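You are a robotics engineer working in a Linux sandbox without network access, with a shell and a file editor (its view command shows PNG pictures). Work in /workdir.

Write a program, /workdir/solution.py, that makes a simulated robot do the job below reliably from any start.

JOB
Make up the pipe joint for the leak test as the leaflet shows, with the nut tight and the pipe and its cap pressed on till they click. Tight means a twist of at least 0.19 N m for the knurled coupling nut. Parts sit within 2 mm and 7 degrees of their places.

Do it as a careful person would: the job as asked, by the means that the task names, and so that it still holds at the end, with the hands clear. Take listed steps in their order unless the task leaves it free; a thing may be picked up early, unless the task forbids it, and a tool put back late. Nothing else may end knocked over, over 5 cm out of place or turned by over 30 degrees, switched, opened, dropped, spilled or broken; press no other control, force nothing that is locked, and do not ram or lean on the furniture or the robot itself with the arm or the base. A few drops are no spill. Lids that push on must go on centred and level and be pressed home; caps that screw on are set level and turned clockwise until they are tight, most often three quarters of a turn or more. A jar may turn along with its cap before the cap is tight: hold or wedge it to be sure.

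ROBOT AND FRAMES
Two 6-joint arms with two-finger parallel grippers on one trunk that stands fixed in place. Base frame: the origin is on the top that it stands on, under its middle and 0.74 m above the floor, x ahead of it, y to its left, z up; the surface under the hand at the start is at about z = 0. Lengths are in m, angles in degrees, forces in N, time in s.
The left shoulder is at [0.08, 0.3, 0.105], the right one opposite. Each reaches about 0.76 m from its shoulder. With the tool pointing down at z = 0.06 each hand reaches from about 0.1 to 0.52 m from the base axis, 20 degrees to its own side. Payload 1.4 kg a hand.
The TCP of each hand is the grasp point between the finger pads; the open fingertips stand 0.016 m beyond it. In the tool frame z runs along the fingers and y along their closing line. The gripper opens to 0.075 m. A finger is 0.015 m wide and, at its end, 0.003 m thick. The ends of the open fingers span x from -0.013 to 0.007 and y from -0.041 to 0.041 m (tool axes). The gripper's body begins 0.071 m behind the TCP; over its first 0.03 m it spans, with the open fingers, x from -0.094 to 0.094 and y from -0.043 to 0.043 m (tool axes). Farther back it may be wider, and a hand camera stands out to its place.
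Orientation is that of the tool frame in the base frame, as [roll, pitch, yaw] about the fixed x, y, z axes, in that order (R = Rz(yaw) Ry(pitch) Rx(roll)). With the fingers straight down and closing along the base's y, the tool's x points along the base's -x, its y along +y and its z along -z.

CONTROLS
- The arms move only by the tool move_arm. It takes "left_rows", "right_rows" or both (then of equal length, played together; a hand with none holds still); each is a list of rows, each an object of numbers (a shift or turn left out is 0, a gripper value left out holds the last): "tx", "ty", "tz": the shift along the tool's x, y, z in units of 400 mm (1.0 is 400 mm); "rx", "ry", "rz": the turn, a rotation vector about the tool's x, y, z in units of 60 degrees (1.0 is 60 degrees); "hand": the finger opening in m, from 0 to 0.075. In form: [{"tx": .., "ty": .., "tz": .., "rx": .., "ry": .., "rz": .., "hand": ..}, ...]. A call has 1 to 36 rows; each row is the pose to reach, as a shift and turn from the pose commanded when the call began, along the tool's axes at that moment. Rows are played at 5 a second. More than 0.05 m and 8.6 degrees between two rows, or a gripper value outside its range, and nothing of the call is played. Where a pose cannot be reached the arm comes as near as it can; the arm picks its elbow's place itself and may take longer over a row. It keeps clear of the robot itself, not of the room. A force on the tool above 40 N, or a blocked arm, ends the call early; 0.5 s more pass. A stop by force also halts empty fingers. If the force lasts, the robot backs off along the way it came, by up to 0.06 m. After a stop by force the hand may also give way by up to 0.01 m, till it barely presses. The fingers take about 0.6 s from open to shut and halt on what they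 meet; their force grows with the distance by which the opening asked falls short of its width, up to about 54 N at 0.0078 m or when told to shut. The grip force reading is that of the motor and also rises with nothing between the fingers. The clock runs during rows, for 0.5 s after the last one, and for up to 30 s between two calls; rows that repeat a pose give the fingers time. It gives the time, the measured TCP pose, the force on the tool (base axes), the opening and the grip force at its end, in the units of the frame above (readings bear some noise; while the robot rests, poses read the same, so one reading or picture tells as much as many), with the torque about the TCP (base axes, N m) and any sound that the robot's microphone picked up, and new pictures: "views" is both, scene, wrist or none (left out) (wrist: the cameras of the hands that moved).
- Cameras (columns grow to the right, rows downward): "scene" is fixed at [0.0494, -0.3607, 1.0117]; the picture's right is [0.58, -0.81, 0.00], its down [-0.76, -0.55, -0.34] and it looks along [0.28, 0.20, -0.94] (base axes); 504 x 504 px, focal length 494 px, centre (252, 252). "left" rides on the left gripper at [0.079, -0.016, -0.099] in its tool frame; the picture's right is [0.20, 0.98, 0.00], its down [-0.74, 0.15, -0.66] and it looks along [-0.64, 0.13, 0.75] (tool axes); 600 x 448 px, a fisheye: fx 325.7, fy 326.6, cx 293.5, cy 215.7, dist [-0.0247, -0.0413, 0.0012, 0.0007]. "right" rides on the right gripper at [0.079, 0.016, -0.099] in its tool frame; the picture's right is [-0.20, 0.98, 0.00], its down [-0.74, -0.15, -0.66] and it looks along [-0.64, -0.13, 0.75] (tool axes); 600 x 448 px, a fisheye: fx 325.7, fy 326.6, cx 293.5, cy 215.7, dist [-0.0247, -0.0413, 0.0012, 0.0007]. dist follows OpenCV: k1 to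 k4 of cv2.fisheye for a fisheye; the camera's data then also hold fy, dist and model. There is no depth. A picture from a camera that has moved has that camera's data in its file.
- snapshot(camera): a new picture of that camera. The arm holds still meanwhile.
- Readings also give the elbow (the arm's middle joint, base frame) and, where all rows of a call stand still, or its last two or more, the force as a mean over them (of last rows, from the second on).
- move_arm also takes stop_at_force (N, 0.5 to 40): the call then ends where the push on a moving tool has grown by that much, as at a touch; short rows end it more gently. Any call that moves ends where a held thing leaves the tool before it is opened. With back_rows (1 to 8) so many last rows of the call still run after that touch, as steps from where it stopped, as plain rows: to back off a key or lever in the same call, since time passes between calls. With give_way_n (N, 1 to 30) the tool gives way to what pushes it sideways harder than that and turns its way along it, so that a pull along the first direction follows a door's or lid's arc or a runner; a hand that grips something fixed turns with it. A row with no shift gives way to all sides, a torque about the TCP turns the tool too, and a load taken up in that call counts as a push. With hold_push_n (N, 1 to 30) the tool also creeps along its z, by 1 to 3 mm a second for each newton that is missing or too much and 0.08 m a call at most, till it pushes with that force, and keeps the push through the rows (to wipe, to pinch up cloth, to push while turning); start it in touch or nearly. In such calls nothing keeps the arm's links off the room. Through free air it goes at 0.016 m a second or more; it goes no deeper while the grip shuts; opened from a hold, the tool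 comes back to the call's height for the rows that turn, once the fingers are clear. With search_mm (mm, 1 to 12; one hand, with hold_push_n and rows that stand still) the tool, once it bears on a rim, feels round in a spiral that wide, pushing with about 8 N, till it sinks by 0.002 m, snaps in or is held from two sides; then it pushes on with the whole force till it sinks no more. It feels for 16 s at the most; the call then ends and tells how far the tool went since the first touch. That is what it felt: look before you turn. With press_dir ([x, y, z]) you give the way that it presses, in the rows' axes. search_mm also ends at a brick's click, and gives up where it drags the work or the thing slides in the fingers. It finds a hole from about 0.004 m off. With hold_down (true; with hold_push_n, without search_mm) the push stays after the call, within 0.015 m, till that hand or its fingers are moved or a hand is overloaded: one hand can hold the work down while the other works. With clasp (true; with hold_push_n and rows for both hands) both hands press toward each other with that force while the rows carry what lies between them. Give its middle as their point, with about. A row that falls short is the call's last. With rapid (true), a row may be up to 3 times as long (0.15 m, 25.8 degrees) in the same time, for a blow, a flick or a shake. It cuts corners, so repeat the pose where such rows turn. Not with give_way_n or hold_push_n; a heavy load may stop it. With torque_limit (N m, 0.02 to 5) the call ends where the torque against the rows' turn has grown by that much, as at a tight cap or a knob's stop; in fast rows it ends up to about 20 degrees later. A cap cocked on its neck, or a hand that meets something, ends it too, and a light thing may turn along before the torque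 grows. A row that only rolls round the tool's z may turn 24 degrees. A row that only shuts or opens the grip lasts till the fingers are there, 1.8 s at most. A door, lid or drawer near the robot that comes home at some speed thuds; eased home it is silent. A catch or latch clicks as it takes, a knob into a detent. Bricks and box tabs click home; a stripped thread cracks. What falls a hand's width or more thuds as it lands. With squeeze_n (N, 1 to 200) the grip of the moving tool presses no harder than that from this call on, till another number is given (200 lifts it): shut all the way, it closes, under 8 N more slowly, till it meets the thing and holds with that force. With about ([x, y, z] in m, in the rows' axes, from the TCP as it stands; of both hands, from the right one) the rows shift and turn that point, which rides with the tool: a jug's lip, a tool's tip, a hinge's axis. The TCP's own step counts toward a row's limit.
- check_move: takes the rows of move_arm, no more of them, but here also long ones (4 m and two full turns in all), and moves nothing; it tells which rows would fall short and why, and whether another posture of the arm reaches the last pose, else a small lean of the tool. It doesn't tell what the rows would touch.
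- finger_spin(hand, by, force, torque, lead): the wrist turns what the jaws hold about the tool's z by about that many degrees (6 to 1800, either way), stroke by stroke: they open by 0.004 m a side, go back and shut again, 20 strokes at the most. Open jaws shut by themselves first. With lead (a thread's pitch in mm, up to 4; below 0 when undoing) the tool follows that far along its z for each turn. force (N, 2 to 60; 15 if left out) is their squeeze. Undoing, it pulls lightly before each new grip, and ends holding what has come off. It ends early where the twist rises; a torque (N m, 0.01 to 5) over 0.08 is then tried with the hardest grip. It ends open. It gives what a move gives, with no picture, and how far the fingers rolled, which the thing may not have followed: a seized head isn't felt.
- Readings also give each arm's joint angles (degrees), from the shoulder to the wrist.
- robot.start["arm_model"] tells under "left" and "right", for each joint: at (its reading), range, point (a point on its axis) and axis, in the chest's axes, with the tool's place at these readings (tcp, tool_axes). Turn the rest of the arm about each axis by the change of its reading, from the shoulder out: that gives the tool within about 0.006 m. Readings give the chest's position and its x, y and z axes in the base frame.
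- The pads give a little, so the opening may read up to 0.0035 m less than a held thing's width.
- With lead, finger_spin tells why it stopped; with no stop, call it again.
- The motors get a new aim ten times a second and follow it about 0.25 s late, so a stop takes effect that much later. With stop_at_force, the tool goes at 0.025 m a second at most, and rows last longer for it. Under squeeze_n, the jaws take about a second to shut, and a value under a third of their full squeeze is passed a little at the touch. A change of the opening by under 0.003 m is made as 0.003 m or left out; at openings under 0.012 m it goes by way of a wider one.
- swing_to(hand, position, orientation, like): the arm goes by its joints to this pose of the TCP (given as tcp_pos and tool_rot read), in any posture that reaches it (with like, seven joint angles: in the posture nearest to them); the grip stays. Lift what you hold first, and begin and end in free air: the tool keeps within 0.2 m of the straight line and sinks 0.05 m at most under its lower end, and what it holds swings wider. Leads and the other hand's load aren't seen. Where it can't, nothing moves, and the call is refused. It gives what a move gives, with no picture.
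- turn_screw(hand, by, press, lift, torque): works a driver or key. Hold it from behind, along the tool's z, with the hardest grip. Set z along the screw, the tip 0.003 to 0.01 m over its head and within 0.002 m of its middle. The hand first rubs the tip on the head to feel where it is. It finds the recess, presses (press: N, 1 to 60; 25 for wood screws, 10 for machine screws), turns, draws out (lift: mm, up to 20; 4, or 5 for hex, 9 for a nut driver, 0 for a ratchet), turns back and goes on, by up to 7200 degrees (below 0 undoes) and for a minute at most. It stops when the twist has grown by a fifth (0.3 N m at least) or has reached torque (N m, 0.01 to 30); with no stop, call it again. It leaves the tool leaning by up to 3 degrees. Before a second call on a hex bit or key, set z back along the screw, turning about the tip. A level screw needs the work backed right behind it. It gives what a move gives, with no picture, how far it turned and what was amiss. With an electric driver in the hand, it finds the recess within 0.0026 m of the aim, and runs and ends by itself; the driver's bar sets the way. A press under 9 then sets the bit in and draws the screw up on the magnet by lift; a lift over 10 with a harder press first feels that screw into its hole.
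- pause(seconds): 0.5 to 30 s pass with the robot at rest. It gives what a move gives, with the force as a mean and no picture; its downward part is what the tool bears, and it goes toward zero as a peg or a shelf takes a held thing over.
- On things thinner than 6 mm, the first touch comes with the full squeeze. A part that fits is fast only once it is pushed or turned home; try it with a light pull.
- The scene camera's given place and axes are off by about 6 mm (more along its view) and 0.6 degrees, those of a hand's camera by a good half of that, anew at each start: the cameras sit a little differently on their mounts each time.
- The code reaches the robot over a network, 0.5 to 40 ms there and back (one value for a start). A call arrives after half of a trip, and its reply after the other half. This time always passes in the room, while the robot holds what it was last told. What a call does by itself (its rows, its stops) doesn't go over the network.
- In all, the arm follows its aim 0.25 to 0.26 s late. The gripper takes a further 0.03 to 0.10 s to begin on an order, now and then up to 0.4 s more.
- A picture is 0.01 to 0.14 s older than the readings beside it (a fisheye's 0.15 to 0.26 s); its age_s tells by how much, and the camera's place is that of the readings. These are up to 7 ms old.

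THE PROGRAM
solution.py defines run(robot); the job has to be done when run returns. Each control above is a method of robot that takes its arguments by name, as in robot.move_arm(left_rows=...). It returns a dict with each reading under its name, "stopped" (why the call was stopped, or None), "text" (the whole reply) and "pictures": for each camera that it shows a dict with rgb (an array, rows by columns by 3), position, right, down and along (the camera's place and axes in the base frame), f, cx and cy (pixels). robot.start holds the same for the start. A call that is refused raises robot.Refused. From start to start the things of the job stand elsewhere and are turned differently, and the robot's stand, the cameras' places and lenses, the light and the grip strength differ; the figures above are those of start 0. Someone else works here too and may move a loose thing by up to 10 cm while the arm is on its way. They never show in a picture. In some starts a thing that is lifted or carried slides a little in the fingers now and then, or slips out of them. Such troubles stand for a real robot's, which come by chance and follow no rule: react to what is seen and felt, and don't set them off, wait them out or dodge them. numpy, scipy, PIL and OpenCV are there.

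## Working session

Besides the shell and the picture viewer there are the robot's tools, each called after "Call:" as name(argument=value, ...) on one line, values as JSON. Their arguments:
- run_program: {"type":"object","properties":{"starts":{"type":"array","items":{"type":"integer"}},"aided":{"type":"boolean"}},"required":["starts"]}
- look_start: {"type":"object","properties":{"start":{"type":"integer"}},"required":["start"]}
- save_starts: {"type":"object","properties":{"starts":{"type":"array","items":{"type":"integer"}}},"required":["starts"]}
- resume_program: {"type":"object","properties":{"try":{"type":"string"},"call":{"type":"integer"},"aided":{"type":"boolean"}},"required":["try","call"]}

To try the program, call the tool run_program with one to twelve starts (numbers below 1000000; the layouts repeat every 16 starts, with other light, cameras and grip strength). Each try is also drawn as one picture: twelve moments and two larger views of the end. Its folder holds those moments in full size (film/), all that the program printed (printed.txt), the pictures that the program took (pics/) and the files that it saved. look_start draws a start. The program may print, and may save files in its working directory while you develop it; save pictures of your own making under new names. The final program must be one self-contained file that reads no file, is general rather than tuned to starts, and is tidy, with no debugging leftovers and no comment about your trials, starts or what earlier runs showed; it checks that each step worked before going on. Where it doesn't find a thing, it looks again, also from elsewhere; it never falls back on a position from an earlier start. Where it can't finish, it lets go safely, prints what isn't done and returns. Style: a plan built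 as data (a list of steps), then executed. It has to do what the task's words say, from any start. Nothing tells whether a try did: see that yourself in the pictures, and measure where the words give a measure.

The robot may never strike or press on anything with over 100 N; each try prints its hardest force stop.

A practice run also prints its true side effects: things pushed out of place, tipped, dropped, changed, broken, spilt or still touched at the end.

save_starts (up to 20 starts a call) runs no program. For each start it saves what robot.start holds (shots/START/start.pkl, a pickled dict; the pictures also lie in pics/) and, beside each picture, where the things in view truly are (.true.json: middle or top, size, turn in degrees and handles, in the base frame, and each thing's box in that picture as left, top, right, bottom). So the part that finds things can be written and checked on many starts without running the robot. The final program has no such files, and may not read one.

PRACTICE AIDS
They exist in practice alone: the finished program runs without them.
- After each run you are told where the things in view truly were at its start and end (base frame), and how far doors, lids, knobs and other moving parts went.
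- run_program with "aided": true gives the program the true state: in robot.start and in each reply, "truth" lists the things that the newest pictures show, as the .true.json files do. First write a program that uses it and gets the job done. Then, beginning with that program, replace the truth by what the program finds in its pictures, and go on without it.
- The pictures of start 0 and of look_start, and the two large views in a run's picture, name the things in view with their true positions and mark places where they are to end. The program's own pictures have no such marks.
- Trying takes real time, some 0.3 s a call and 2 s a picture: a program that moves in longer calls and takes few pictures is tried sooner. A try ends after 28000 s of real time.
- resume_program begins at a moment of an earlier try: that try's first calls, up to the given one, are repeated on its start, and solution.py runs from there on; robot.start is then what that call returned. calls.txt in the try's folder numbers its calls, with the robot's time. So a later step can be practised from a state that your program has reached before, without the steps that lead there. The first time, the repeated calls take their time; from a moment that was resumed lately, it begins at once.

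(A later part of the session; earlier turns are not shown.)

Call:
run_program(starts=[85,86,87,88,89,90,91,92,93,94,95,96])

```text
start 85: the program ran to its end; ended at 739 s after 499 calls; force stops 0; side effects: none; picture: runs/067_start85/film.png
truly, at the start (base frame, m): fitting stand middle [0.38, -0.2, 0.043], turned -90.0 degrees; rubber seal middle [0.35, 0.04, 0.023], turned -90.0 degrees; thrust ring middle [0.35, 0.12, 0.022], turned -90.0 degrees; grip ring middle [0.44, 0.04, 0.023], turned -90.0 degrees; pipe liner middle [0.41, 0.091, 0.022], turned -107.0 degrees; marked pipe middle [0.438, -0.526, 0.068], turned -87.0 degrees; knurled coupling nut middle [0.339, -0.529, 0.029], turned 148.0 degrees; push-on cap middle [0.396, -0.445, 0.031], turned -157.0 degrees; coupling board middle [0.385, -0.489, 0.014], turned -87.0 degrees; ring board middle [0.395, 0.08, 0.012], turned -90.0 degrees
truly, at the end (base frame, m): fitting stand middle [0.38, -0.2, 0.043], turned -90.0 degrees; rubber seal middle [0.368, -0.2, 0.073], turned -123.0 degrees; thrust ring middle [0.367, -0.2, 0.081], turned -128.0 degrees; grip ring middle [0.367, -0.2, 0.093], turned -116.0 degrees; pipe liner middle [0.367, -0.2, 0.15], turned -139.0 degrees; marked pipe middle [0.367, -0.2, 0.1], turned -36.0 degrees; knurled coupling nut middle [0.367, -0.2, 0.088], turned -154.0 degrees; push-on cap middle [0.367, -0.2, 0.161], turned -115.0 degrees; ring board middle [0.395, 0.08, 0.012], turned -90.0 degrees; coupling board middle [0.385, -0.489, 0.014], turned -87.0 degrees; pipe joint leaflet middle [0.627, -0.241, 0.133], turned -91.0 degrees
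The joint is made up: pipe and cap have clicked, and the nut is tight.

start 86: the program ran to its end; ended at 743 s after 500 calls; force stops 0; side effects: none; picture: runs/067_start86/film.png
truly, at the start (base frame, m): fitting stand middle [0.33, -0.2, 0.043], turned -90.0 degrees; rubber seal middle [0.3, 0.04, 0.023], turned -90.0 degrees; thrust ring middle [0.3, 0.12, 0.022], turned -90.0 degrees; grip ring middle [0.39, 0.04, 0.023], turned -90.0 degrees; pipe liner middle [0.375, 0.107, 0.022], turned -166.0 degrees; marked pipe middle [0.397, -0.519, 0.068], turned -95.0 degrees; knurled coupling nut middle [0.319, -0.487, 0.029], turned -45.0 degrees; push-on cap middle [0.404, -0.439, 0.031], turned -95.0 degrees; coupling board middle [0.35, -0.475, 0.014], turned -95.0 degrees; pipe joint leaflet middle [0.584, -0.161, 0.133], turned -89.0 degrees; ring board middle [0.345, 0.08, 0.012], turned -90.0 degrees
truly, at the end (base frame, m): fitting stand middle [0.33, -0.2, 0.043], turned -90.0 degrees; rubber seal middle [0.317, -0.2, 0.073], turned -124.0 degrees; thrust ring middle [0.317, -0.199, 0.081], turned -128.0 degrees; grip ring middle [0.317, -0.2, 0.093], turned -113.0 degrees; pipe liner middle [0.317, -0.2, 0.15], turned 178.0 degrees; marked pipe middle [0.317, -0.2, 0.1], turned -42.0 degrees; knurled coupling nut middle [0.317, -0.2, 0.088], turned 10.0 degrees; push-on cap middle [0.317, -0.2, 0.161], turned -53.0 degrees; coupling board middle [0.35, -0.475, 0.014], turned -95.0 degrees; ring board middle [0.345, 0.08, 0.012], turned -90.0 degrees; pipe joint leaflet middle [0.584, -0.161, 0.133], turned -89.0 degrees
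The joint is made up: pipe and cap have clicked, and the nut is tight.

start 87: the program ran to its end; ended at 741 s after 498 calls; force stops 0; side effects: none; picture: runs/067_start87/film.png
truly, at the start (base frame, m): fitting stand middle [0.33, -0.2, 0.043], turned -90.0 degrees; rubber seal middle [0.3, 0.04, 0.023], turned -90.0 degrees; thrust ring middle [0.3, 0.12, 0.022], turned -90.0 degrees; grip ring middle [0.39, 0.04, 0.023], turned -90.0 degrees; pipe liner middle [0.364, 0.087, 0.022], turned -6.0 degrees; marked pipe middle [0.405, -0.516, 0.068], turned -86.0 degrees; knurled coupling nut middle [0.315, -0.521, 0.029], turned -86.0 degrees; push-on cap middle [0.399, -0.436, 0.031], turned -86.0 degrees; coupling board middle [0.352, -0.48, 0.014], turned -86.0 degrees; ring board middle [0.345, 0.08, 0.012], turned -90.0 degrees
truly, at the end (base frame, m): fitting stand middle [0.33, -0.2, 0.043], turned -90.0 degrees; rubber seal middle [0.318, -0.2, 0.073], turned -124.0 degrees; thrust ring middle [0.317, -0.2, 0.081], turned -130.0 degrees; grip ring middle [0.317, -0.2, 0.093], turned -115.0 degrees; pipe liner middle [0.317, -0.2, 0.15], turned -38.0 degrees; marked pipe middle [0.317, -0.2, 0.1], turned -31.0 degrees; knurled coupling nut middle [0.317, -0.2, 0.088], turned -23.0 degrees; push-on cap middle [0.317, -0.2, 0.161], turned -42.0 degrees; ring board middle [0.345, 0.08, 0.012], turned -90.0 degrees; coupling board middle [0.352, -0.48, 0.014], turned -86.0 degrees; pipe joint leaflet middle [0.567, -0.164, 0.133], turned -89.0 degrees
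The joint is made up: pipe and cap have clicked, and the nut is tight.

start 88: the program ran to its end; ended at 764 s after 514 calls; force stops 0; side effects: none; picture: runs/067_start88/film.png
truly, at the start (base frame, m): fitting stand middle [0.33, -0.2, 0.043], turned -90.0 degrees; rubber seal middle [0.3, 0.04, 0.023], turned -90.0 degrees; thrust ring middle [0.3, 0.12, 0.022], turned -90.0 degrees; grip ring middle [0.39, 0.04, 0.023], turned -90.0 degrees; pipe liner middle [0.39, 0.12, 0.022], turned -90.0 degrees; marked pipe middle [0.361, -0.534, 0.068], turned -101.0 degrees; knurled coupling nut middle [0.286, -0.444, 0.029], turned -100.0 degrees; push-on cap middle [0.289, -0.514, 0.031], turned -42.0 degrees; coupling board middle [0.319, -0.485, 0.014], turned -101.0 degrees; ring board middle [0.345, 0.08, 0.012], turned -90.0 degrees
truly, at the end (base frame, m): fitting stand middle [0.33, -0.2, 0.043], turned -90.0 degrees; rubber seal middle [0.317, -0.2, 0.073], turned -131.0 degrees; thrust ring middle [0.317, -0.2, 0.081], turned -130.0 degrees; grip ring middle [0.317, -0.2, 0.093], turned -117.0 degrees; pipe liner middle [0.317, -0.2, 0.15], turned -123.0 degrees; marked pipe middle [0.317, -0.2, 0.1], turned -41.0 degrees; knurled coupling nut middle [0.317, -0.2, 0.088], turned -32.0 degrees; push-on cap middle [0.317, -0.2, 0.161], turned 22.0 degrees; coupling board middle [0.319, -0.485, 0.014], turned -100.0 degrees; ring board middle [0.345, 0.079, 0.012], turned -90.0 degrees; pipe joint leaflet middle [0.569, -0.164, 0.133], turned -91.0 degrees
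The joint is made up: pipe and cap have clicked, and the nut is tight.

start 89: the program ran to its end; ended at 4520 s after 1826 calls; force stops 0; side effects: none; picture: runs/067_start89/film.png
truly, at the start (base frame, m): fitting stand middle [0.38, -0.2, 0.043], turned -90.0 degrees; rubber seal middle [0.35, 0.04, 0.023], turned -90.0 degrees; thrust ring middle [0.35, 0.12, 0.022], turned -90.0 degrees; grip ring middle [0.44, 0.04, 0.023], turned -90.0 degrees; pipe liner middle [0.44, 0.12, 0.022], turned -90.0 degrees; marked pipe middle [0.444, -0.514, 0.068], turned -88.0 degrees; knurled coupling nut middle [0.433, -0.436, 0.029], turned 16.0 degrees; push-on cap middle [0.388, -0.532, 0.031], turned 94.0 degrees; coupling board middle [0.393, -0.476, 0.014], turned -88.0 degrees; ring board middle [0.395, 0.08, 0.012], turned -90.0 degrees
truly, at the end (base frame, m): fitting stand middle [0.38, -0.2, 0.043], turned -90.0 degrees; rubber seal middle [0.367, -0.2, 0.073], turned -131.0 degrees; thrust ring middle [0.368, -0.2, 0.081], turned -128.0 degrees; grip ring middle [0.367, -0.2, 0.094], turned -115.0 degrees; pipe liner middle [0.367, -0.2, 0.15], turned -120.0 degrees; marked pipe middle [0.367, -0.2, 0.1], turned -39.0 degrees; knurled coupling nut middle [0.367, -0.2, 0.088], turned 56.0 degrees; push-on cap middle [0.126, -0.257, 0.023], turned 158.0 degrees; ring board middle [0.395, 0.079, 0.012], turned -90.0 degrees; coupling board middle [0.393, -0.476, 0.014], turned -88.0 degrees
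Trouble with the step 'press the cap on till it clicks': the cap slipped out.
Trouble with the step 'press the cap on till it clicks': the cap was not found.
Trouble with the step 'press the cap on till it clicks': the cap was not found.
Trouble with the step 'press the cap on till it clicks': the cap could not be picked up.
Not done: press the cap on till it clicks; take the hand away.

start 90: the program ran to its end; ended at 844 s after 552 calls; force stops 0; side effects: none; picture: runs/067_start90/film.png
truly, at the start (base frame, m): fitting stand middle [0.38, -0.2, 0.043], turned -90.0 degrees; rubber seal middle [0.35, 0.04, 0.023], turned -90.0 degrees; thrust ring middle [0.387, 0.127, 0.014], turned -35.0 degrees; grip ring middle [0.44, 0.04, 0.023], turned -90.0 degrees; pipe liner middle [0.44, 0.12, 0.022], turned -90.0 degrees; marked pipe middle [0.445, -0.52, 0.068], turned -90.0 degrees; knurled coupling nut middle [0.338, -0.498, 0.029], turned -12.0 degrees; push-on cap middle [0.445, -0.44, 0.031], turned -90.0 degrees; coupling board middle [0.395, -0.48, 0.014], turned -90.0 degrees; ring board middle [0.395, 0.08, 0.012], turned -90.0 degrees
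truly, at the end (base frame, m): fitting stand middle [0.38, -0.2, 0.043], turned -90.0 degrees; rubber seal middle [0.367, -0.2, 0.073], turned -125.0 degrees; thrust ring middle [0.367, -0.2, 0.081], turned -42.0 degrees; grip ring middle [0.367, -0.2, 0.093], turned -115.0 degrees; pipe liner middle [0.366, -0.2, 0.15], turned -121.0 degrees; marked pipe middle [0.367, -0.2, 0.1], turned -40.0 degrees; knurled coupling nut middle [0.367, -0.2, 0.088], turned 46.0 degrees; push-on cap middle [0.367, -0.2, 0.161], turned -49.0 degrees; ring board middle [0.395, 0.08, 0.012], turned -90.0 degrees; coupling board middle [0.395, -0.48, 0.014], turned -90.0 degrees; pipe joint leaflet middle [0.628, -0.161, 0.133], turned -90.0 degrees
The joint is made up: pipe and cap have clicked, and the nut is tight.

start 91: the program ran to its end; ended at 569 s after 410 calls; force stops 0; side effects: none; picture: runs/067_start91/film.png
truly, at the start (base frame, m): fitting stand middle [0.38, -0.2, 0.043], turned -90.0 degrees; rubber seal middle [0.35, 0.04, 0.023], turned -90.0 degrees; thrust ring middle [0.35, 0.12, 0.022], turned -90.0 degrees; grip ring middle [0.44, 0.04, 0.023], turned -90.0 degrees; pipe liner middle [0.453, 0.136, 0.022], turned -65.0 degrees; marked pipe middle [0.425, -0.511, 0.068], turned -69.0 degrees; knurled coupling nut middle [0.359, -0.529, 0.029], turned 3.0 degrees; push-on cap middle [0.339, -0.44, 0.031], turned 56.0 degrees; coupling board middle [0.364, -0.491, 0.014], turned -69.0 degrees; ring board middle [0.395, 0.08, 0.012], turned -90.0 degrees
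truly, at the end (base frame, m): fitting stand middle [0.38, -0.2, 0.043], turned -90.0 degrees; rubber seal middle [0.355, -0.007, 0.01], turned -107.0 degrees; thrust ring middle [0.35, 0.12, 0.022], turned -90.0 degrees; grip ring middle [0.441, 0.04, 0.023], turned -90.0 degrees; pipe liner middle [0.453, 0.136, 0.022], turned -65.0 degrees; marked pipe middle [0.367, -0.2, 0.1], turned -23.0 degrees; knurled coupling nut middle [0.359, -0.529, 0.029], turned 3.0 degrees; push-on cap middle [0.339, -0.44, 0.031], turned 56.0 degrees; ring board middle [0.396, 0.08, 0.012], turned -90.0 degrees; coupling board middle [0.364, -0.491, 0.014], turned -69.0 degrees; pipe joint leaflet middle [0.607, -0.199, 0.133], turned -90.0 degrees
Trouble with the step 'lay the seal on the pipe': the seal slipped out.
Trouble with the step 'lay the seal on the pipe': the seal was not found.
Trouble with the step 'lay the seal on the pipe': the seal was not found.
Trouble with the step 'lay the seal on the pipe': the seal was not found.
Not done: lay the seal on the pipe; push the seal home with the thrust ring; put the grip ring on; set the nut on; screw the nut tight; push the liner into the pipe; press the cap on till it clicks; take the hand away.

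start 92: the program ran to its end; ended at 774 s after 522 calls; force stops 0; side effects: none; picture: runs/067_start92/film.png
truly, at the start (base frame, m): fitting stand middle [0.33, -0.2, 0.043], turned -90.0 degrees; rubber seal middle [0.3, 0.04, 0.023], turned -90.0 degrees; thrust ring middle [0.3, 0.12, 0.022], turned -90.0 degrees; grip ring middle [0.39, 0.04, 0.023], turned -90.0 degrees; pipe liner middle [0.39, 0.12, 0.022], turned -90.0 degrees; marked pipe middle [0.382, -0.51, 0.068], turned -92.0 degrees; knurled coupling nut middle [0.308, -0.523, 0.029], turned -128.0 degrees; push-on cap middle [0.385, -0.43, 0.031], turned -92.0 degrees; coupling board middle [0.334, -0.468, 0.014], turned -92.0 degrees; ring board middle [0.345, 0.08, 0.012], turned -90.0 degrees
truly, at the end (base frame, m): fitting stand middle [0.33, -0.2, 0.043], turned -90.0 degrees; rubber seal middle [0.318, -0.2, 0.073], turned -126.0 degrees; thrust ring middle [0.317, -0.2, 0.081], turned -131.0 degrees; grip ring middle [0.317, -0.2, 0.093], turned -115.0 degrees; pipe liner middle [0.317, -0.2, 0.15], turned -123.0 degrees; marked pipe middle [0.317, -0.2, 0.1], turned -37.0 degrees; knurled coupling nut middle [0.317, -0.2, 0.088], turned -63.0 degrees; push-on cap middle [0.317, -0.2, 0.161], turned -48.0 degrees; coupling board middle [0.333, -0.468, 0.014], turned -92.0 degrees; ring board middle [0.345, 0.08, 0.012], turned -90.0 degrees; pipe joint leaflet middle [0.571, -0.25, 0.133], turned -86.0 degrees
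The joint is made up: pipe and cap have clicked, and the nut is tight.

start 93: the program ran to its end; ended at 1078 s after 679 calls; force stops 0; side effects: none; picture: runs/067_start93/film.png
truly, at the start (base frame, m): fitting stand middle [0.38, -0.2, 0.043], turned -90.0 degrees; rubber seal middle [0.349, 0.051, 0.023], turned -89.0 degrees; thrust ring middle [0.347, 0.131, 0.022], turned -89.0 degrees; grip ring middle [0.439, 0.054, 0.023], turned -89.0 degrees; pipe liner middle [0.437, 0.134, 0.022], turned -89.0 degrees; marked pipe middle [0.433, -0.526, 0.068], turned -98.0 degrees; knurled coupling nut middle [0.337, -0.531, 0.029], turned -157.0 degrees; push-on cap middle [0.444, -0.446, 0.031], turned -98.0 degrees; coupling board middle [0.389, -0.479, 0.014], turned -98.0 degrees; ring board middle [0.393, 0.093, 0.012], turned -89.0 degrees
truly, at the end (base frame, m): fitting stand middle [0.38, -0.2, 0.043], turned -90.0 degrees; rubber seal middle [0.367, -0.2, 0.073], turned -118.0 degrees; thrust ring middle [0.367, -0.2, 0.081], turned -114.0 degrees; grip ring middle [0.367, -0.2, 0.093], turned -114.0 degrees; pipe liner middle [0.367, -0.2, 0.15], turned -121.0 degrees; marked pipe middle [0.367, -0.2, 0.1], turned -48.0 degrees; knurled coupling nut middle [0.367, -0.2, 0.088], turned -98.0 degrees; push-on cap middle [0.367, -0.2, 0.161], turned -58.0 degrees; ring board middle [0.393, 0.092, 0.012], turned -89.0 degrees; coupling board middle [0.389, -0.479, 0.014], turned -98.0 degrees; pipe joint leaflet middle [0.635, -0.186, 0.133], turned -90.0 degrees
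The joint is made up: pipe and cap have clicked, and the nut is tight.

start 94: the program ran to its end; ended at 809 s after 536 calls; force stops 0; side effects: none; picture: runs/067_start94/film.png
truly, at the start (base frame, m): fitting stand middle [0.38, -0.2, 0.043], turned -90.0 degrees; rubber seal middle [0.35, 0.04, 0.023], turned -90.0 degrees; thrust ring middle [0.35, 0.12, 0.022], turned -90.0 degrees; grip ring middle [0.44, 0.04, 0.023], turned -90.0 degrees; pipe liner middle [0.426, 0.103, 0.022], turned 140.0 degrees; marked pipe middle [0.433, -0.533, 0.068], turned -100.0 degrees; knurled coupling nut middle [0.353, -0.535, 0.029], turned 63.0 degrees; push-on cap middle [0.446, -0.454, 0.031], turned -100.0 degrees; coupling board middle [0.39, -0.485, 0.014], turned -100.0 degrees; ring board middle [0.395, 0.08, 0.012], turned -90.0 degrees
truly, at the end (base frame, m): fitting stand middle [0.38, -0.2, 0.043], turned -90.0 degrees; rubber seal middle [0.367, -0.2, 0.073], turned -121.0 degrees; thrust ring middle [0.367, -0.2, 0.082], turned -128.0 degrees; grip ring middle [0.367, -0.2, 0.094], turned -128.0 degrees; pipe liner middle [0.367, -0.2, 0.15], turned 110.0 degrees; marked pipe middle [0.367, -0.2, 0.1], turned -48.0 degrees; knurled coupling nut middle [0.367, -0.2, 0.088], turned 125.0 degrees; push-on cap middle [0.367, -0.2, 0.161], turned -58.0 degrees; ring board middle [0.395, 0.08, 0.012], turned -90.0 degrees; coupling board middle [0.39, -0.485, 0.014], turned -100.0 degrees; pipe joint leaflet middle [0.626, -0.231, 0.133], turned -87.0 degrees
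The joint is made up: pipe and cap have clicked, and the nut is tight.

start 95: the program ran to its end; ended at 676 s after 485 calls; force stops 0; side effects: none; picture: runs/067_start95/film.png
truly, at the start (base frame, m): fitting stand middle [0.38, -0.2, 0.043], turned -90.0 degrees; rubber seal middle [0.35, 0.04, 0.023], turned -90.0 degrees; thrust ring middle [0.35, 0.12, 0.022], turned -90.0 degrees; grip ring middle [0.44, 0.04, 0.023], turned -90.0 degrees; pipe liner middle [0.441, 0.096, 0.022], turned -143.0 degrees; marked pipe middle [0.438, -0.502, 0.068], turned -99.0 degrees; knurled coupling nut middle [0.339, -0.47, 0.029], turned 84.0 degrees; push-on cap middle [0.451, -0.423, 0.031], turned -99.0 degrees; coupling board middle [0.395, -0.455, 0.014], turned -99.0 degrees; ring board middle [0.395, 0.08, 0.012], turned -90.0 degrees; pipe joint leaflet middle [0.619, -0.184, 0.133], turned -89.0 degrees
truly, at the end (base frame, m): fitting stand middle [0.38, -0.2, 0.043], turned -90.0 degrees; rubber seal middle [0.342, 0.038, 0.02], turned -86.0 degrees; thrust ring middle [0.35, 0.12, 0.022], turned -90.0 degrees; grip ring middle [0.441, 0.04, 0.023], turned -90.0 degrees; pipe liner middle [0.441, 0.096, 0.022], turned -143.0 degrees; marked pipe middle [0.367, -0.2, 0.1], turned -54.0 degrees; knurled coupling nut middle [0.339, -0.47, 0.029], turned 84.0 degrees; push-on cap middle [0.451, -0.423, 0.031], turned -99.0 degrees; ring board middle [0.396, 0.08, 0.012], turned -90.0 degrees; coupling board middle [0.395, -0.455, 0.014], turned -99.0 degrees; pipe joint leaflet middle [0.619, -0.184, 0.133], turned -89.0 degrees
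Trouble with the step 'lay the seal on the pipe': the seal was not found.
Trouble with the step 'lay the seal on the pipe': the seal was not found.
Trouble with the step 'lay the seal on the pipe': the seal was not found.
Trouble with the step 'lay the seal on the pipe': the seal was not found.
Not done: lay the seal on the pipe; push the seal home with the thrust ring; put the grip ring on; set the nut on; screw the nut tight; push the liner into the pipe; press the cap on till it clicks; take the hand away.

start 96: the program ran to its end; ended at 833 s after 540 calls; force stops 0; side effects: none; picture: runs/067_start96/film.png
truly, at the start (base frame, m): fitting stand middle [0.38, -0.2, 0.043], turned -90.0 degrees; rubber seal middle [0.35, 0.04, 0.023], turned -90.0 degrees; thrust ring middle [0.382, 0.107, 0.014], turned 161.0 degrees; grip ring middle [0.44, 0.04, 0.023], turned -90.0 degrees; pipe liner middle [0.44, 0.12, 0.022], turned -90.0 degrees; marked pipe middle [0.434, -0.521, 0.068], turned -91.0 degrees; knurled coupling nut middle [0.346, -0.444, 0.029], turned -91.0 degrees; push-on cap middle [0.436, -0.44, 0.031], turned -91.0 degrees; coupling board middle [0.385, -0.48, 0.014], turned -91.0 degrees; pipe joint leaflet middle [0.62, -0.204, 0.133], turned -92.0 degrees; ring board middle [0.395, 0.08, 0.012], turned -90.0 degrees
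truly, at the end (base frame, m): fitting stand middle [0.38, -0.2, 0.043], turned -90.0 degrees; rubber seal middle [0.367, -0.2, 0.073], turned -124.0 degrees; thrust ring middle [0.367, -0.2, 0.081], turned 174.0 degrees; grip ring middle [0.367, -0.2, 0.093], turned -115.0 degrees; pipe liner middle [0.367, -0.2, 0.15], turned -121.0 degrees; marked pipe middle [0.367, -0.2, 0.1], turned -42.0 degrees; knurled coupling nut middle [0.367, -0.2, 0.088], turned -46.0 degrees; push-on cap middle [0.367, -0.2, 0.161], turned -52.0 degrees; ring board middle [0.395, 0.079, 0.012], turned -90.0 degrees; coupling board middle [0.385, -0.48, 0.014], turned -91.0 degrees; pipe joint leaflet middle [0.62, -0.204, 0.133], turned -92.0 degrees
The joint is made up: pipe and cap have clicked, and the nut is tight.
```

```bash
cd /workdir/dev; cat pc.py; cat sheet.py; ls ../runs/067_start91; ls ../runs/067_start91/pics | head -8; sed -n 70,135p ../runs/067_start91/calls.txt | cut -c1-170
```

```text
import sys,glob,cv2
from sheet import sheet
d=sorted(glob.glob('/workdir/runs/%03d_start%s'%(int(sys.argv[1].split('_')[0]),sys.argv[1].split('_')[1])))[0]
a,b=int(sys.argv[2]),int(sys.argv[3])
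fs=[f for f in sorted(glob.glob(d+'/pics/*_right.png')) if a<=int(f.split('/')[-1].split('_')[0])<=b]
full=len(sys.argv)>4
ims=[cv2.imread(f)[...,::-1] for f in fs]
ims=[cv2.resize(i,None,fx=.55,fy=.55,interpolation=cv2.INTER_AREA) if full else i[90:330,170:430] for i in ims]
sheet(ims,5,'/workdir/pics/o.png',[f.split('/')[-1] for f in fs])
import sys,pickle,cv2,numpy as np
def sheet(ims,cols,out,labels=None):
    h,w=ims[0].shape[:2]
    rows=(len(ims)+cols-1)//cols
    W=np.zeros((rows*h,cols*w,3),np.uint8)
    for i,im in enumerate(ims):
        im=np.ascontiguousarray(im).copy()
        if labels: cv2.putText(im,str(labels[i]),(5,15),0,0.5,(255,255,0),1)
        W[i//cols*h:i//cols*h+im.shape[0],i%cols*w:i%cols*w+im.shape[1]]=im
    cv2.imwrite(out,W[...,::-1])
calls.txt
film
film.png
pics
printed.txt
solution.py
000_left.json
000_left.png
000_right.json
000_right.png
000_scene.json
000_scene.png
002_right.json
002_right.png
70 97.0 s pause
71 97.0 s snapshot
72 99.5 s move_arm
73 100.5 s pause
74 100.5 s snapshot
75 103.6 s move_arm
76 104.6 s pause
77 104.6 s snapshot
78 107.8 s move_arm
79 108.8 s pause
80 108.8 s snapshot
81 111.7 s move_arm
82 112.7 s pause
83 112.7 s snapshot
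84 116.3 s move_arm
85 117.3 s pause
86 118.3 s pause
87 118.3 s snapshot
88 120.8 s move_arm
89 121.8 s pause
90 121.8 s snapshot
91 123.5 s move_arm
92 124.6 s move_arm
93 125.9 s move_arm
94 126.8 s move_arm
95 128.1 s move_arm
96 131.0 s move_arm
97 132.1 s pause
98 132.1 s snapshot
99 135.8 s move_arm
100 137.3 s move_arm
101 138.9 s move_arm
102 140.4 s move_arm
103 142.9 s move_arm
104 143.9 s pause
105 143.9 s snapshot
106 147.2 s move_arm
107 148.3 s pause
108 148.3 s snapshot
109 150.9 s move_arm
110 151.9 s pause
111 151.9 s snapshot
112 154.8 s move_arm
113 155.8 s pause
114 155.8 s snapshot
115 159.3 s move_arm
116 160.3 s pause
117 160.3 s snapshot
118 162.1 s move_arm
119 163.2 s move_arm
120 164.5 s move_arm
121 165.4 s move_arm
122 166.9 s move_arm
123 168.0 s move_arm
124 169.4 s move_arm
125 170.5 s move_arm
126 171.6 s move_arm
127 172.7 s move_arm
128 174.0 s move_arm
129 175.2 s move_arm
130 176.3 s move_arm
131 177.2 s move_arm
132 178.3 s move_arm
133 179.4 s move_arm
134 185.3 s move_arm
135 188.3 s move_arm
```

```bash
cd /workdir/dev; python pc.py 067_91 86 160; cp ../pics/o.png ../pics/o1.png; python pc.py 067_91 140 215 full; cp ../pics/o.png ../pics/o2.png;  python pc.py 067_95 70 190; cp ../pics/o.png ../pics/o3.png
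```

```text
(no output)
```

View /workdir/pics/o1.png

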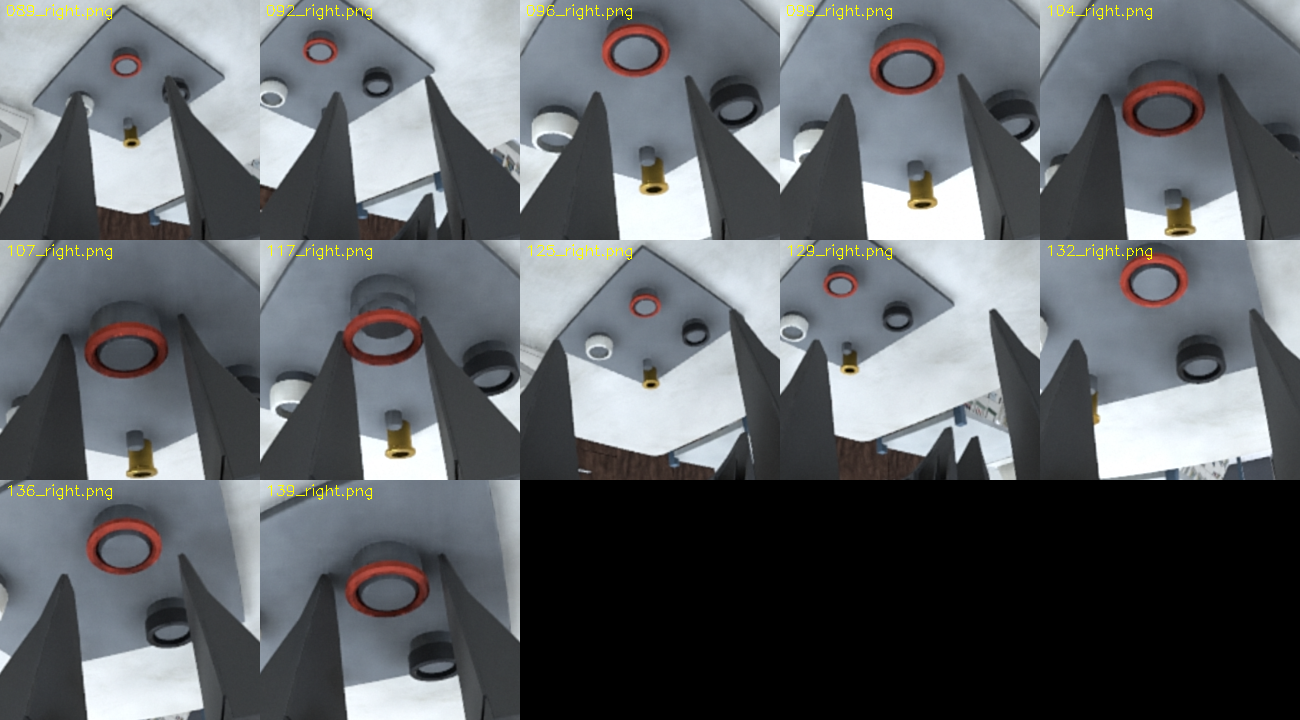

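View /workdir/pics/o2.png

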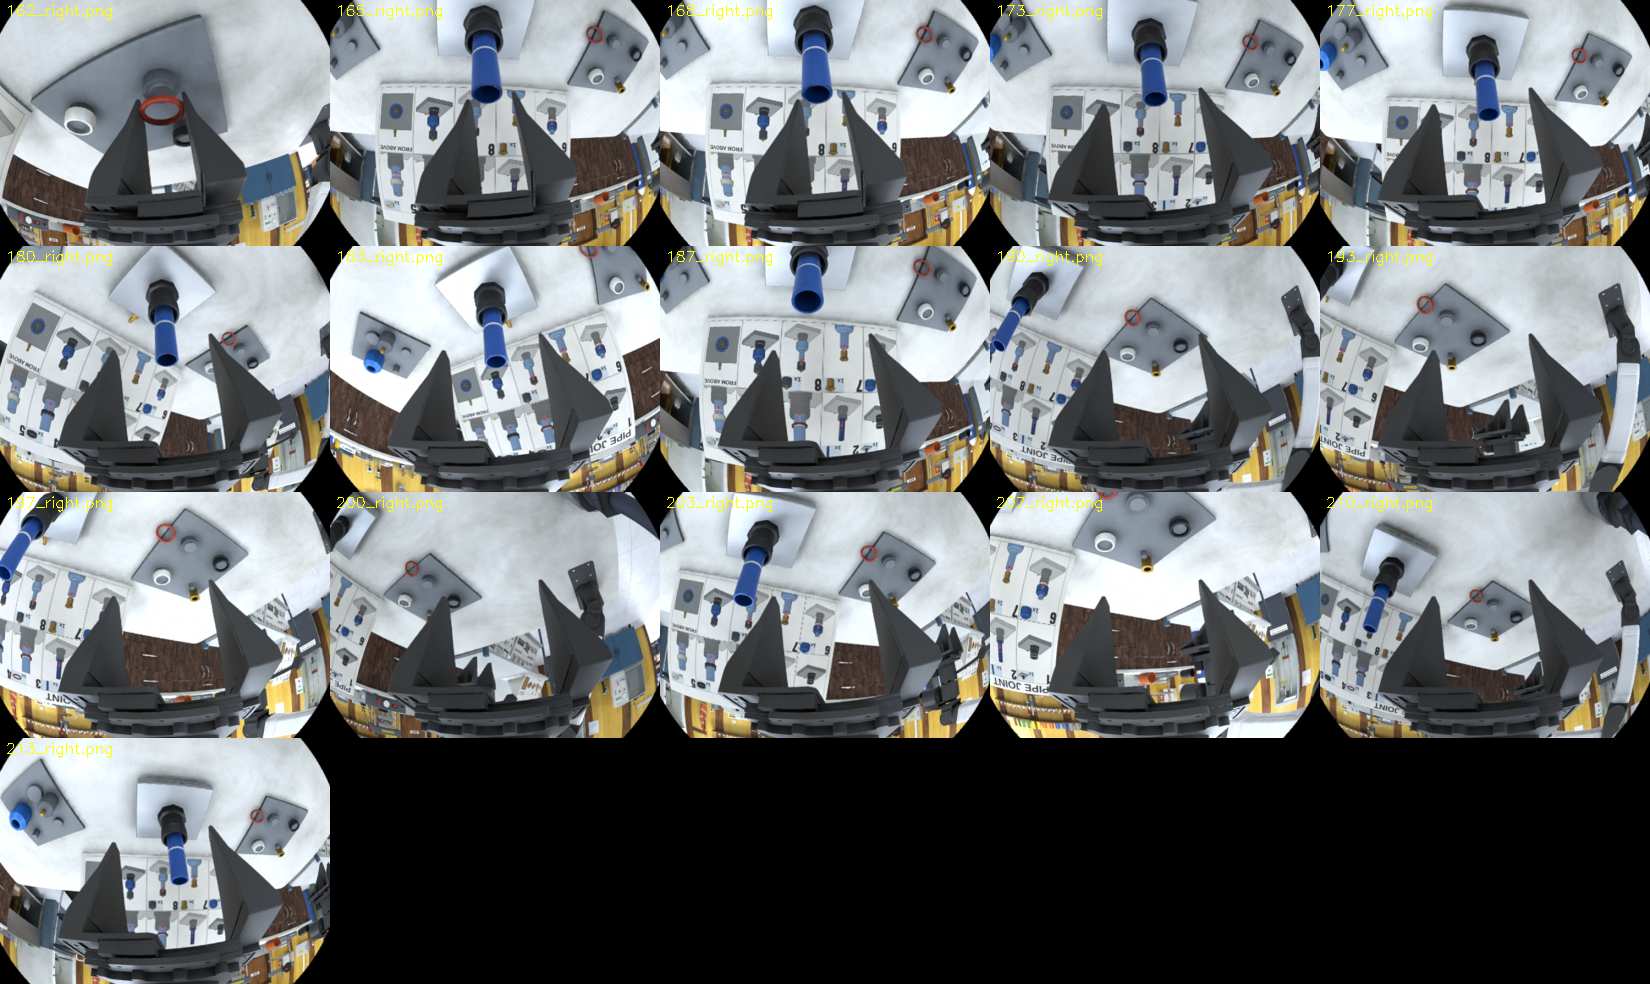

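View /workdir/pics/o3.png

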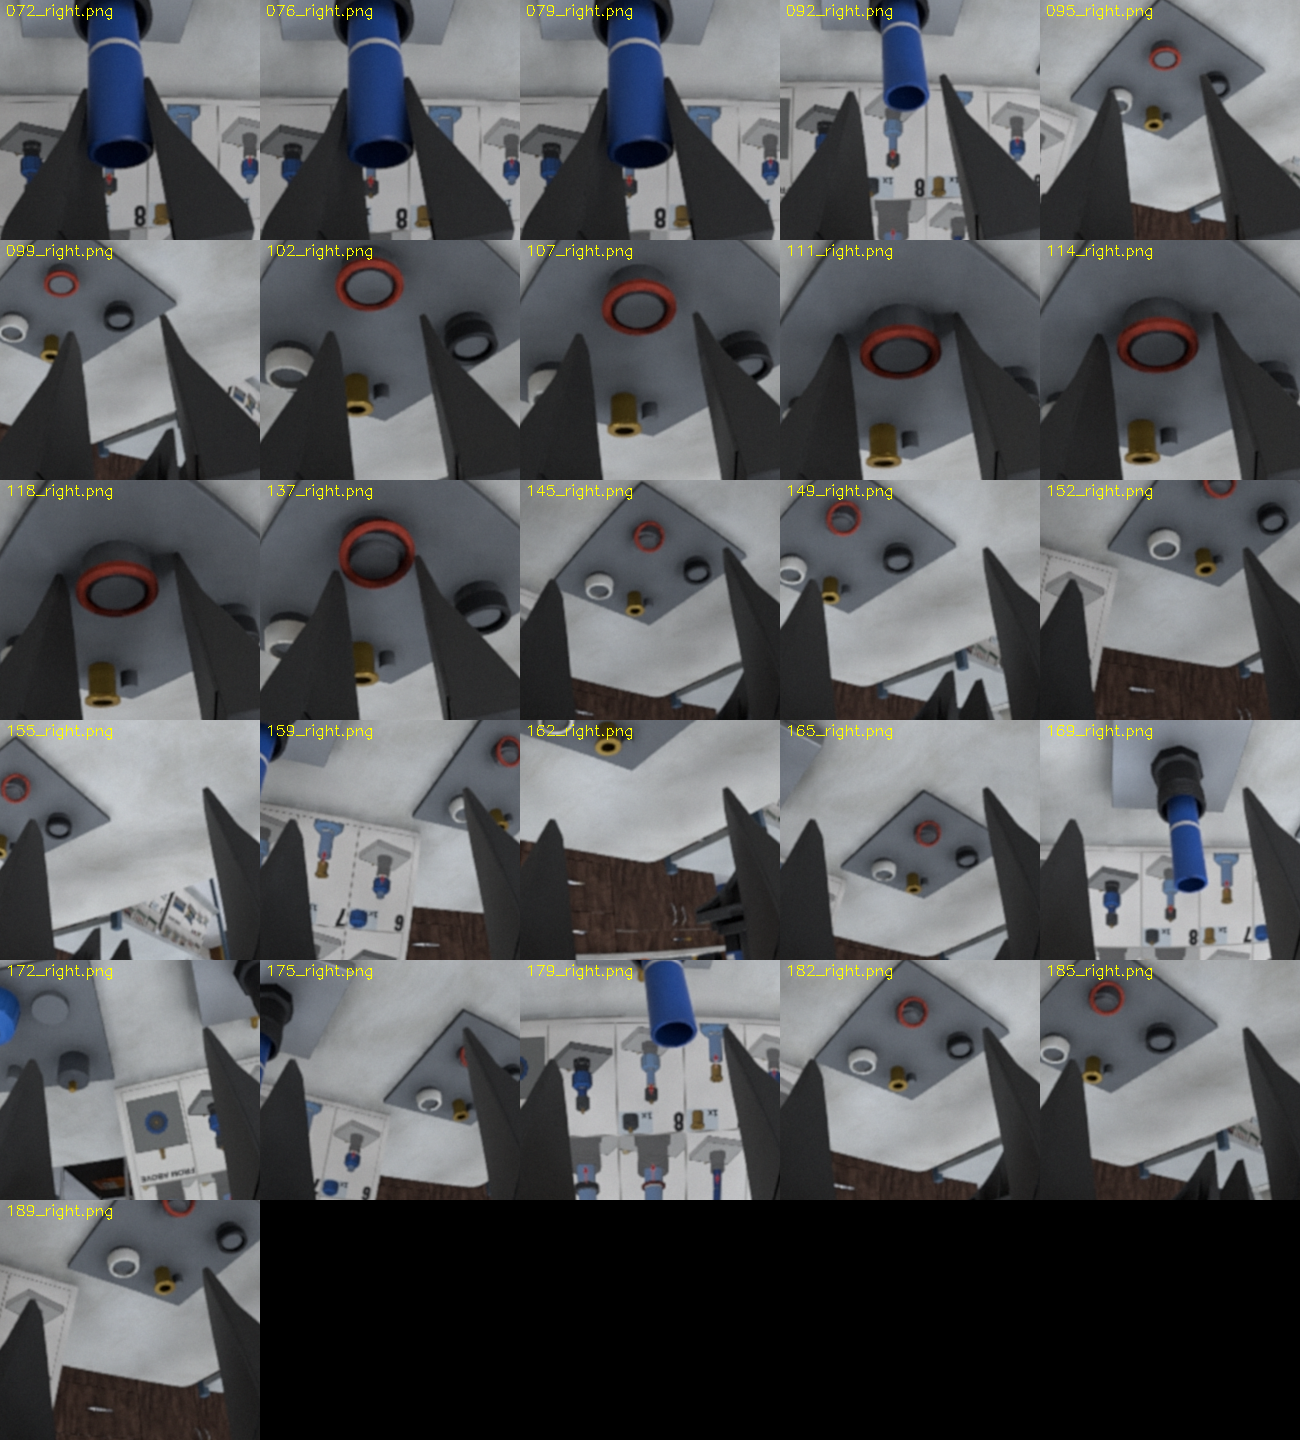

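```bash
cd /workdir/dev; cat x12.py; cat ../runs/067_start91/pics/190_right.json; ls ../runs/067_start89/pics/*_right.png | wc -l; ls ../runs/067_start89/pics/*_right.png | sed 's/.*\///;s/_right.png//' | sort -n | tr '\n' ' ' | cut -c1-1500; awk '{print $2}' ../runs/067_start89/calls.txt | sed -n '480,700p' | tr '\n' ' ' | cut -c1-1500
```

```text
from harness import *
import j,harness as H
def run(robot):
    job=j.start(robot,'056_start72/cp_n43.pkl');hand=job.hand;H.REC.n=49
    hand.note(robot.start);hand.command=hand.read;job.held=None;job.scene.drop('pipe');job.left_at['pipe']=np.array([0.32,-0.33,0.1])
    for s in hand.belief.shots: s.sightings={t:v for t,v in s.sightings.items() if not t.held}
    hand.belief.things=[t for t in hand.belief.things if not t.held];job.scene.fingertips=[];hand.belief.settle(3)
    job.scene.look();say('mount',hand.belief.errors[24:]*U,job.scene.fingertips[0].match)
    execute(job,[j.logged(k,s) for k,s in enumerate(PLAN) if k<=2])
{"position": [0.1811, -0.1364, 0.2751], "right": [-0.6417, 0.7656, 0.0466], "down": [0.4871, 0.3598, 0.7958], "along": [0.5924, 0.5334, -0.6037], "f": 325.7, "cx": 293.5, "cy": 215.7, "fy": 326.6, "dist": [-0.0247, -0.0413, 0.0012, 0.0007], "model": "fisheye", "age_s": 0.251}552
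000 002 007 010 014 017 021 024 028 031 035 038 042 047 051 054 058 061 065 069 072 076 079 092 095 099 102 106 109 113 122 126 129 133 136 141 144 148 152 157 160 164 167 172 175 179 182 185 189 193 197 200 203 207 210 214 218 222 225 229 232 235 239 244 247 252 255 259 263 266 269 272 277 280 283 286 289 293 297 300 303 307 310 313 317 320 324 327 330 333 336 339 343 346 349 352 355 358 363 367 459 462 465 468 472 476 480 483 486 489 492 495 499 503 506 509 513 516 520 523 527 530 533 536 541 544 547 550 555 559 561 566 569 572 576 579 582 585 588 591 595 598 601 604 607 610 614 617 620 623 629 633 636 639 642 645 648 651 654 658 661 664 667 670 673 677 680 683 686 689 692 696 699 702 705 708 711 714 717 724 727 730 733 736 739 742 745 749 752 755 758 761 764 767 771 775 778 781 784 787 790 793 798 801 804 807 810 813 819 822 825 829 832 835 838 841 844 847 850 853 856 859 862 866 869 872 875 878 881 884 888 892 895 898 901 904 907 910 916 919 922 925 929 932 935 938 941 944 947 950 953 956 959 962 965 969 972 975 978 981 984 987 990 993 997 1000 1003 1006 1010 1013 1016 1019 1022 1025 1028 1032 1035 1038 1041 1044 1047 1050 1053 1056 1059 1062 1065 1068 1072 1075 1078 1081 1084 1087 1090 1093 1096 1099 1105 1108 1112 1115 1118 1121 1124 1127 1130 1133 1136 1139 1143 1146 1149 1152 1155 1158 1162 1165 1168 1171 1174 1177 1180 1183 1186 1189 1192 1196 1200 1203 1206 1209 1212 1215 1218 1221 1224 1227 1230 1233 1236 1239 1242 1245 1249 1252 1255 1258 1261 1264 1267 1270 1273 
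731.2 731.2 734.4 735.4 735.5 740.8 741.9 741.9 743.5 745.0 746.6 747.6 747.6 751.9 752.9 753.0 755.9 756.9 757.0 761.7 762.7 762.8 764.5 768.5 769.5 769.5 773.2 774.3 775.3 775.4 777.8 777.8 781.0 782.5 784.9 785.9 785.9 788.4 789.5 789.5 799.1 800.1 800.1 811.7 812.7 812.8 822.4 823.4 823.4 832.9 834.0 834.0 843.2 844.2 844.2 846.7 847.7 847.8 849.9 851.0 851.0 853.8 854.8 854.9 858.0 859.1 859.1 862.0 863.0 863.1 866.5 867.5 867.5 877.8 878.9 878.9 888.9 890.0 890.0 900.0 901.0 901.1 910.4 911.4 911.5 921.9 922.9 922.9 933.6 934.7 934.7 936.5 938.0 939.6 944.2 945.2 945.3 955.2 956.3 956.3 967.8 968.8 968.8 978.7 979.7 979.7 988.7 989.8 989.8 992.2 993.2 993.2 995.4 996.5 996.5 999.3 1000.4 1000.4 1003.6 1004.6 1004.6 1007.6 1008.6 1008.6 1012.0 1013.1 1013.1 1023.8 1024.9 1024.9 1035.0 1036.0 1036.1 1046.5 1047.5 1047.6 1056.9 1057.9 1058.0 1067.0 1068.1 1068.1 1077.8 1078.9 1078.9 1088.2 1089.2 1089.3 1098.5 1099.5 1099.5 1109.3 1110.3 1110.3 1118.2 1119.2 1119.3 1132.4 1133.5 1133.5 1142.9 1144.0 1144.0 1152.9 1153.9 1154.0 1164.5 1165.5 1165.6 1174.5 1175.5 1175.5 1177.6 1178.6 1178.7 1181.7 1182.7 1182.8 1187.8 1188.8 1188.8 1190.4 1192.0 1193.5 1196.1 1197.1 1197.2 1207.7 1208.7 1208.8 1220.1 1221.2 1221.2 1230.4 1231.5 1231.5 1240.8 1241.9 1241.9 1244.4 1245.4 1245.4 1247.6 1248.6 1248.7 1251.5 1252.5 1252.6 1255.8 1256.8 1256.9 1259.8 1260.9 1260.9 1264.3 1265.4 1265.4 1275.3 1276.4 1276.4 1286.2 
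```

View /workdir/runs/067_start89/film.png

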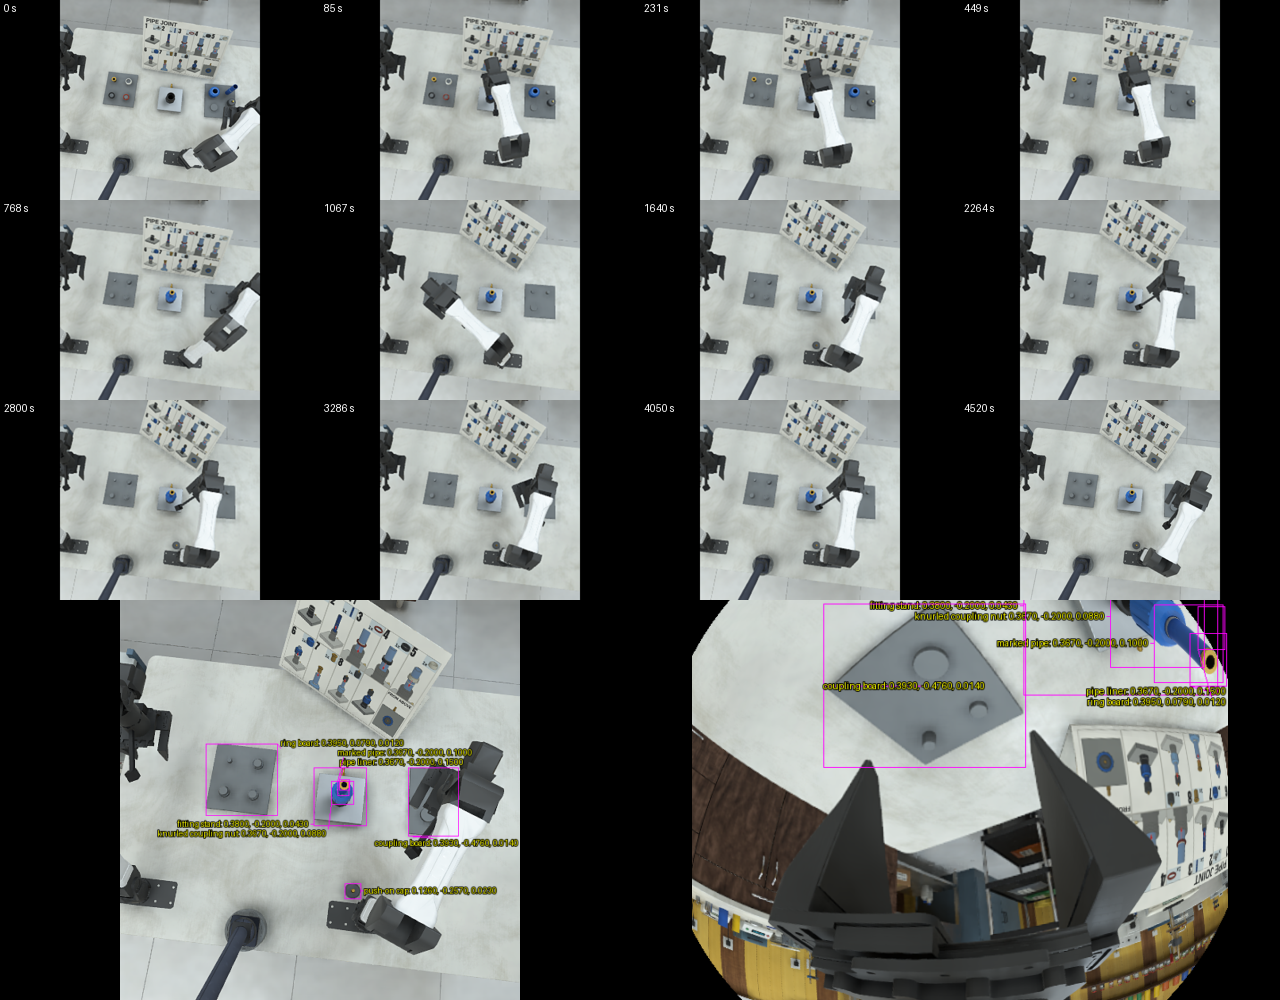

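```bash
cd /workdir/dev; python pc.py 067_89 541 655 full
```

```text
(no output)
```

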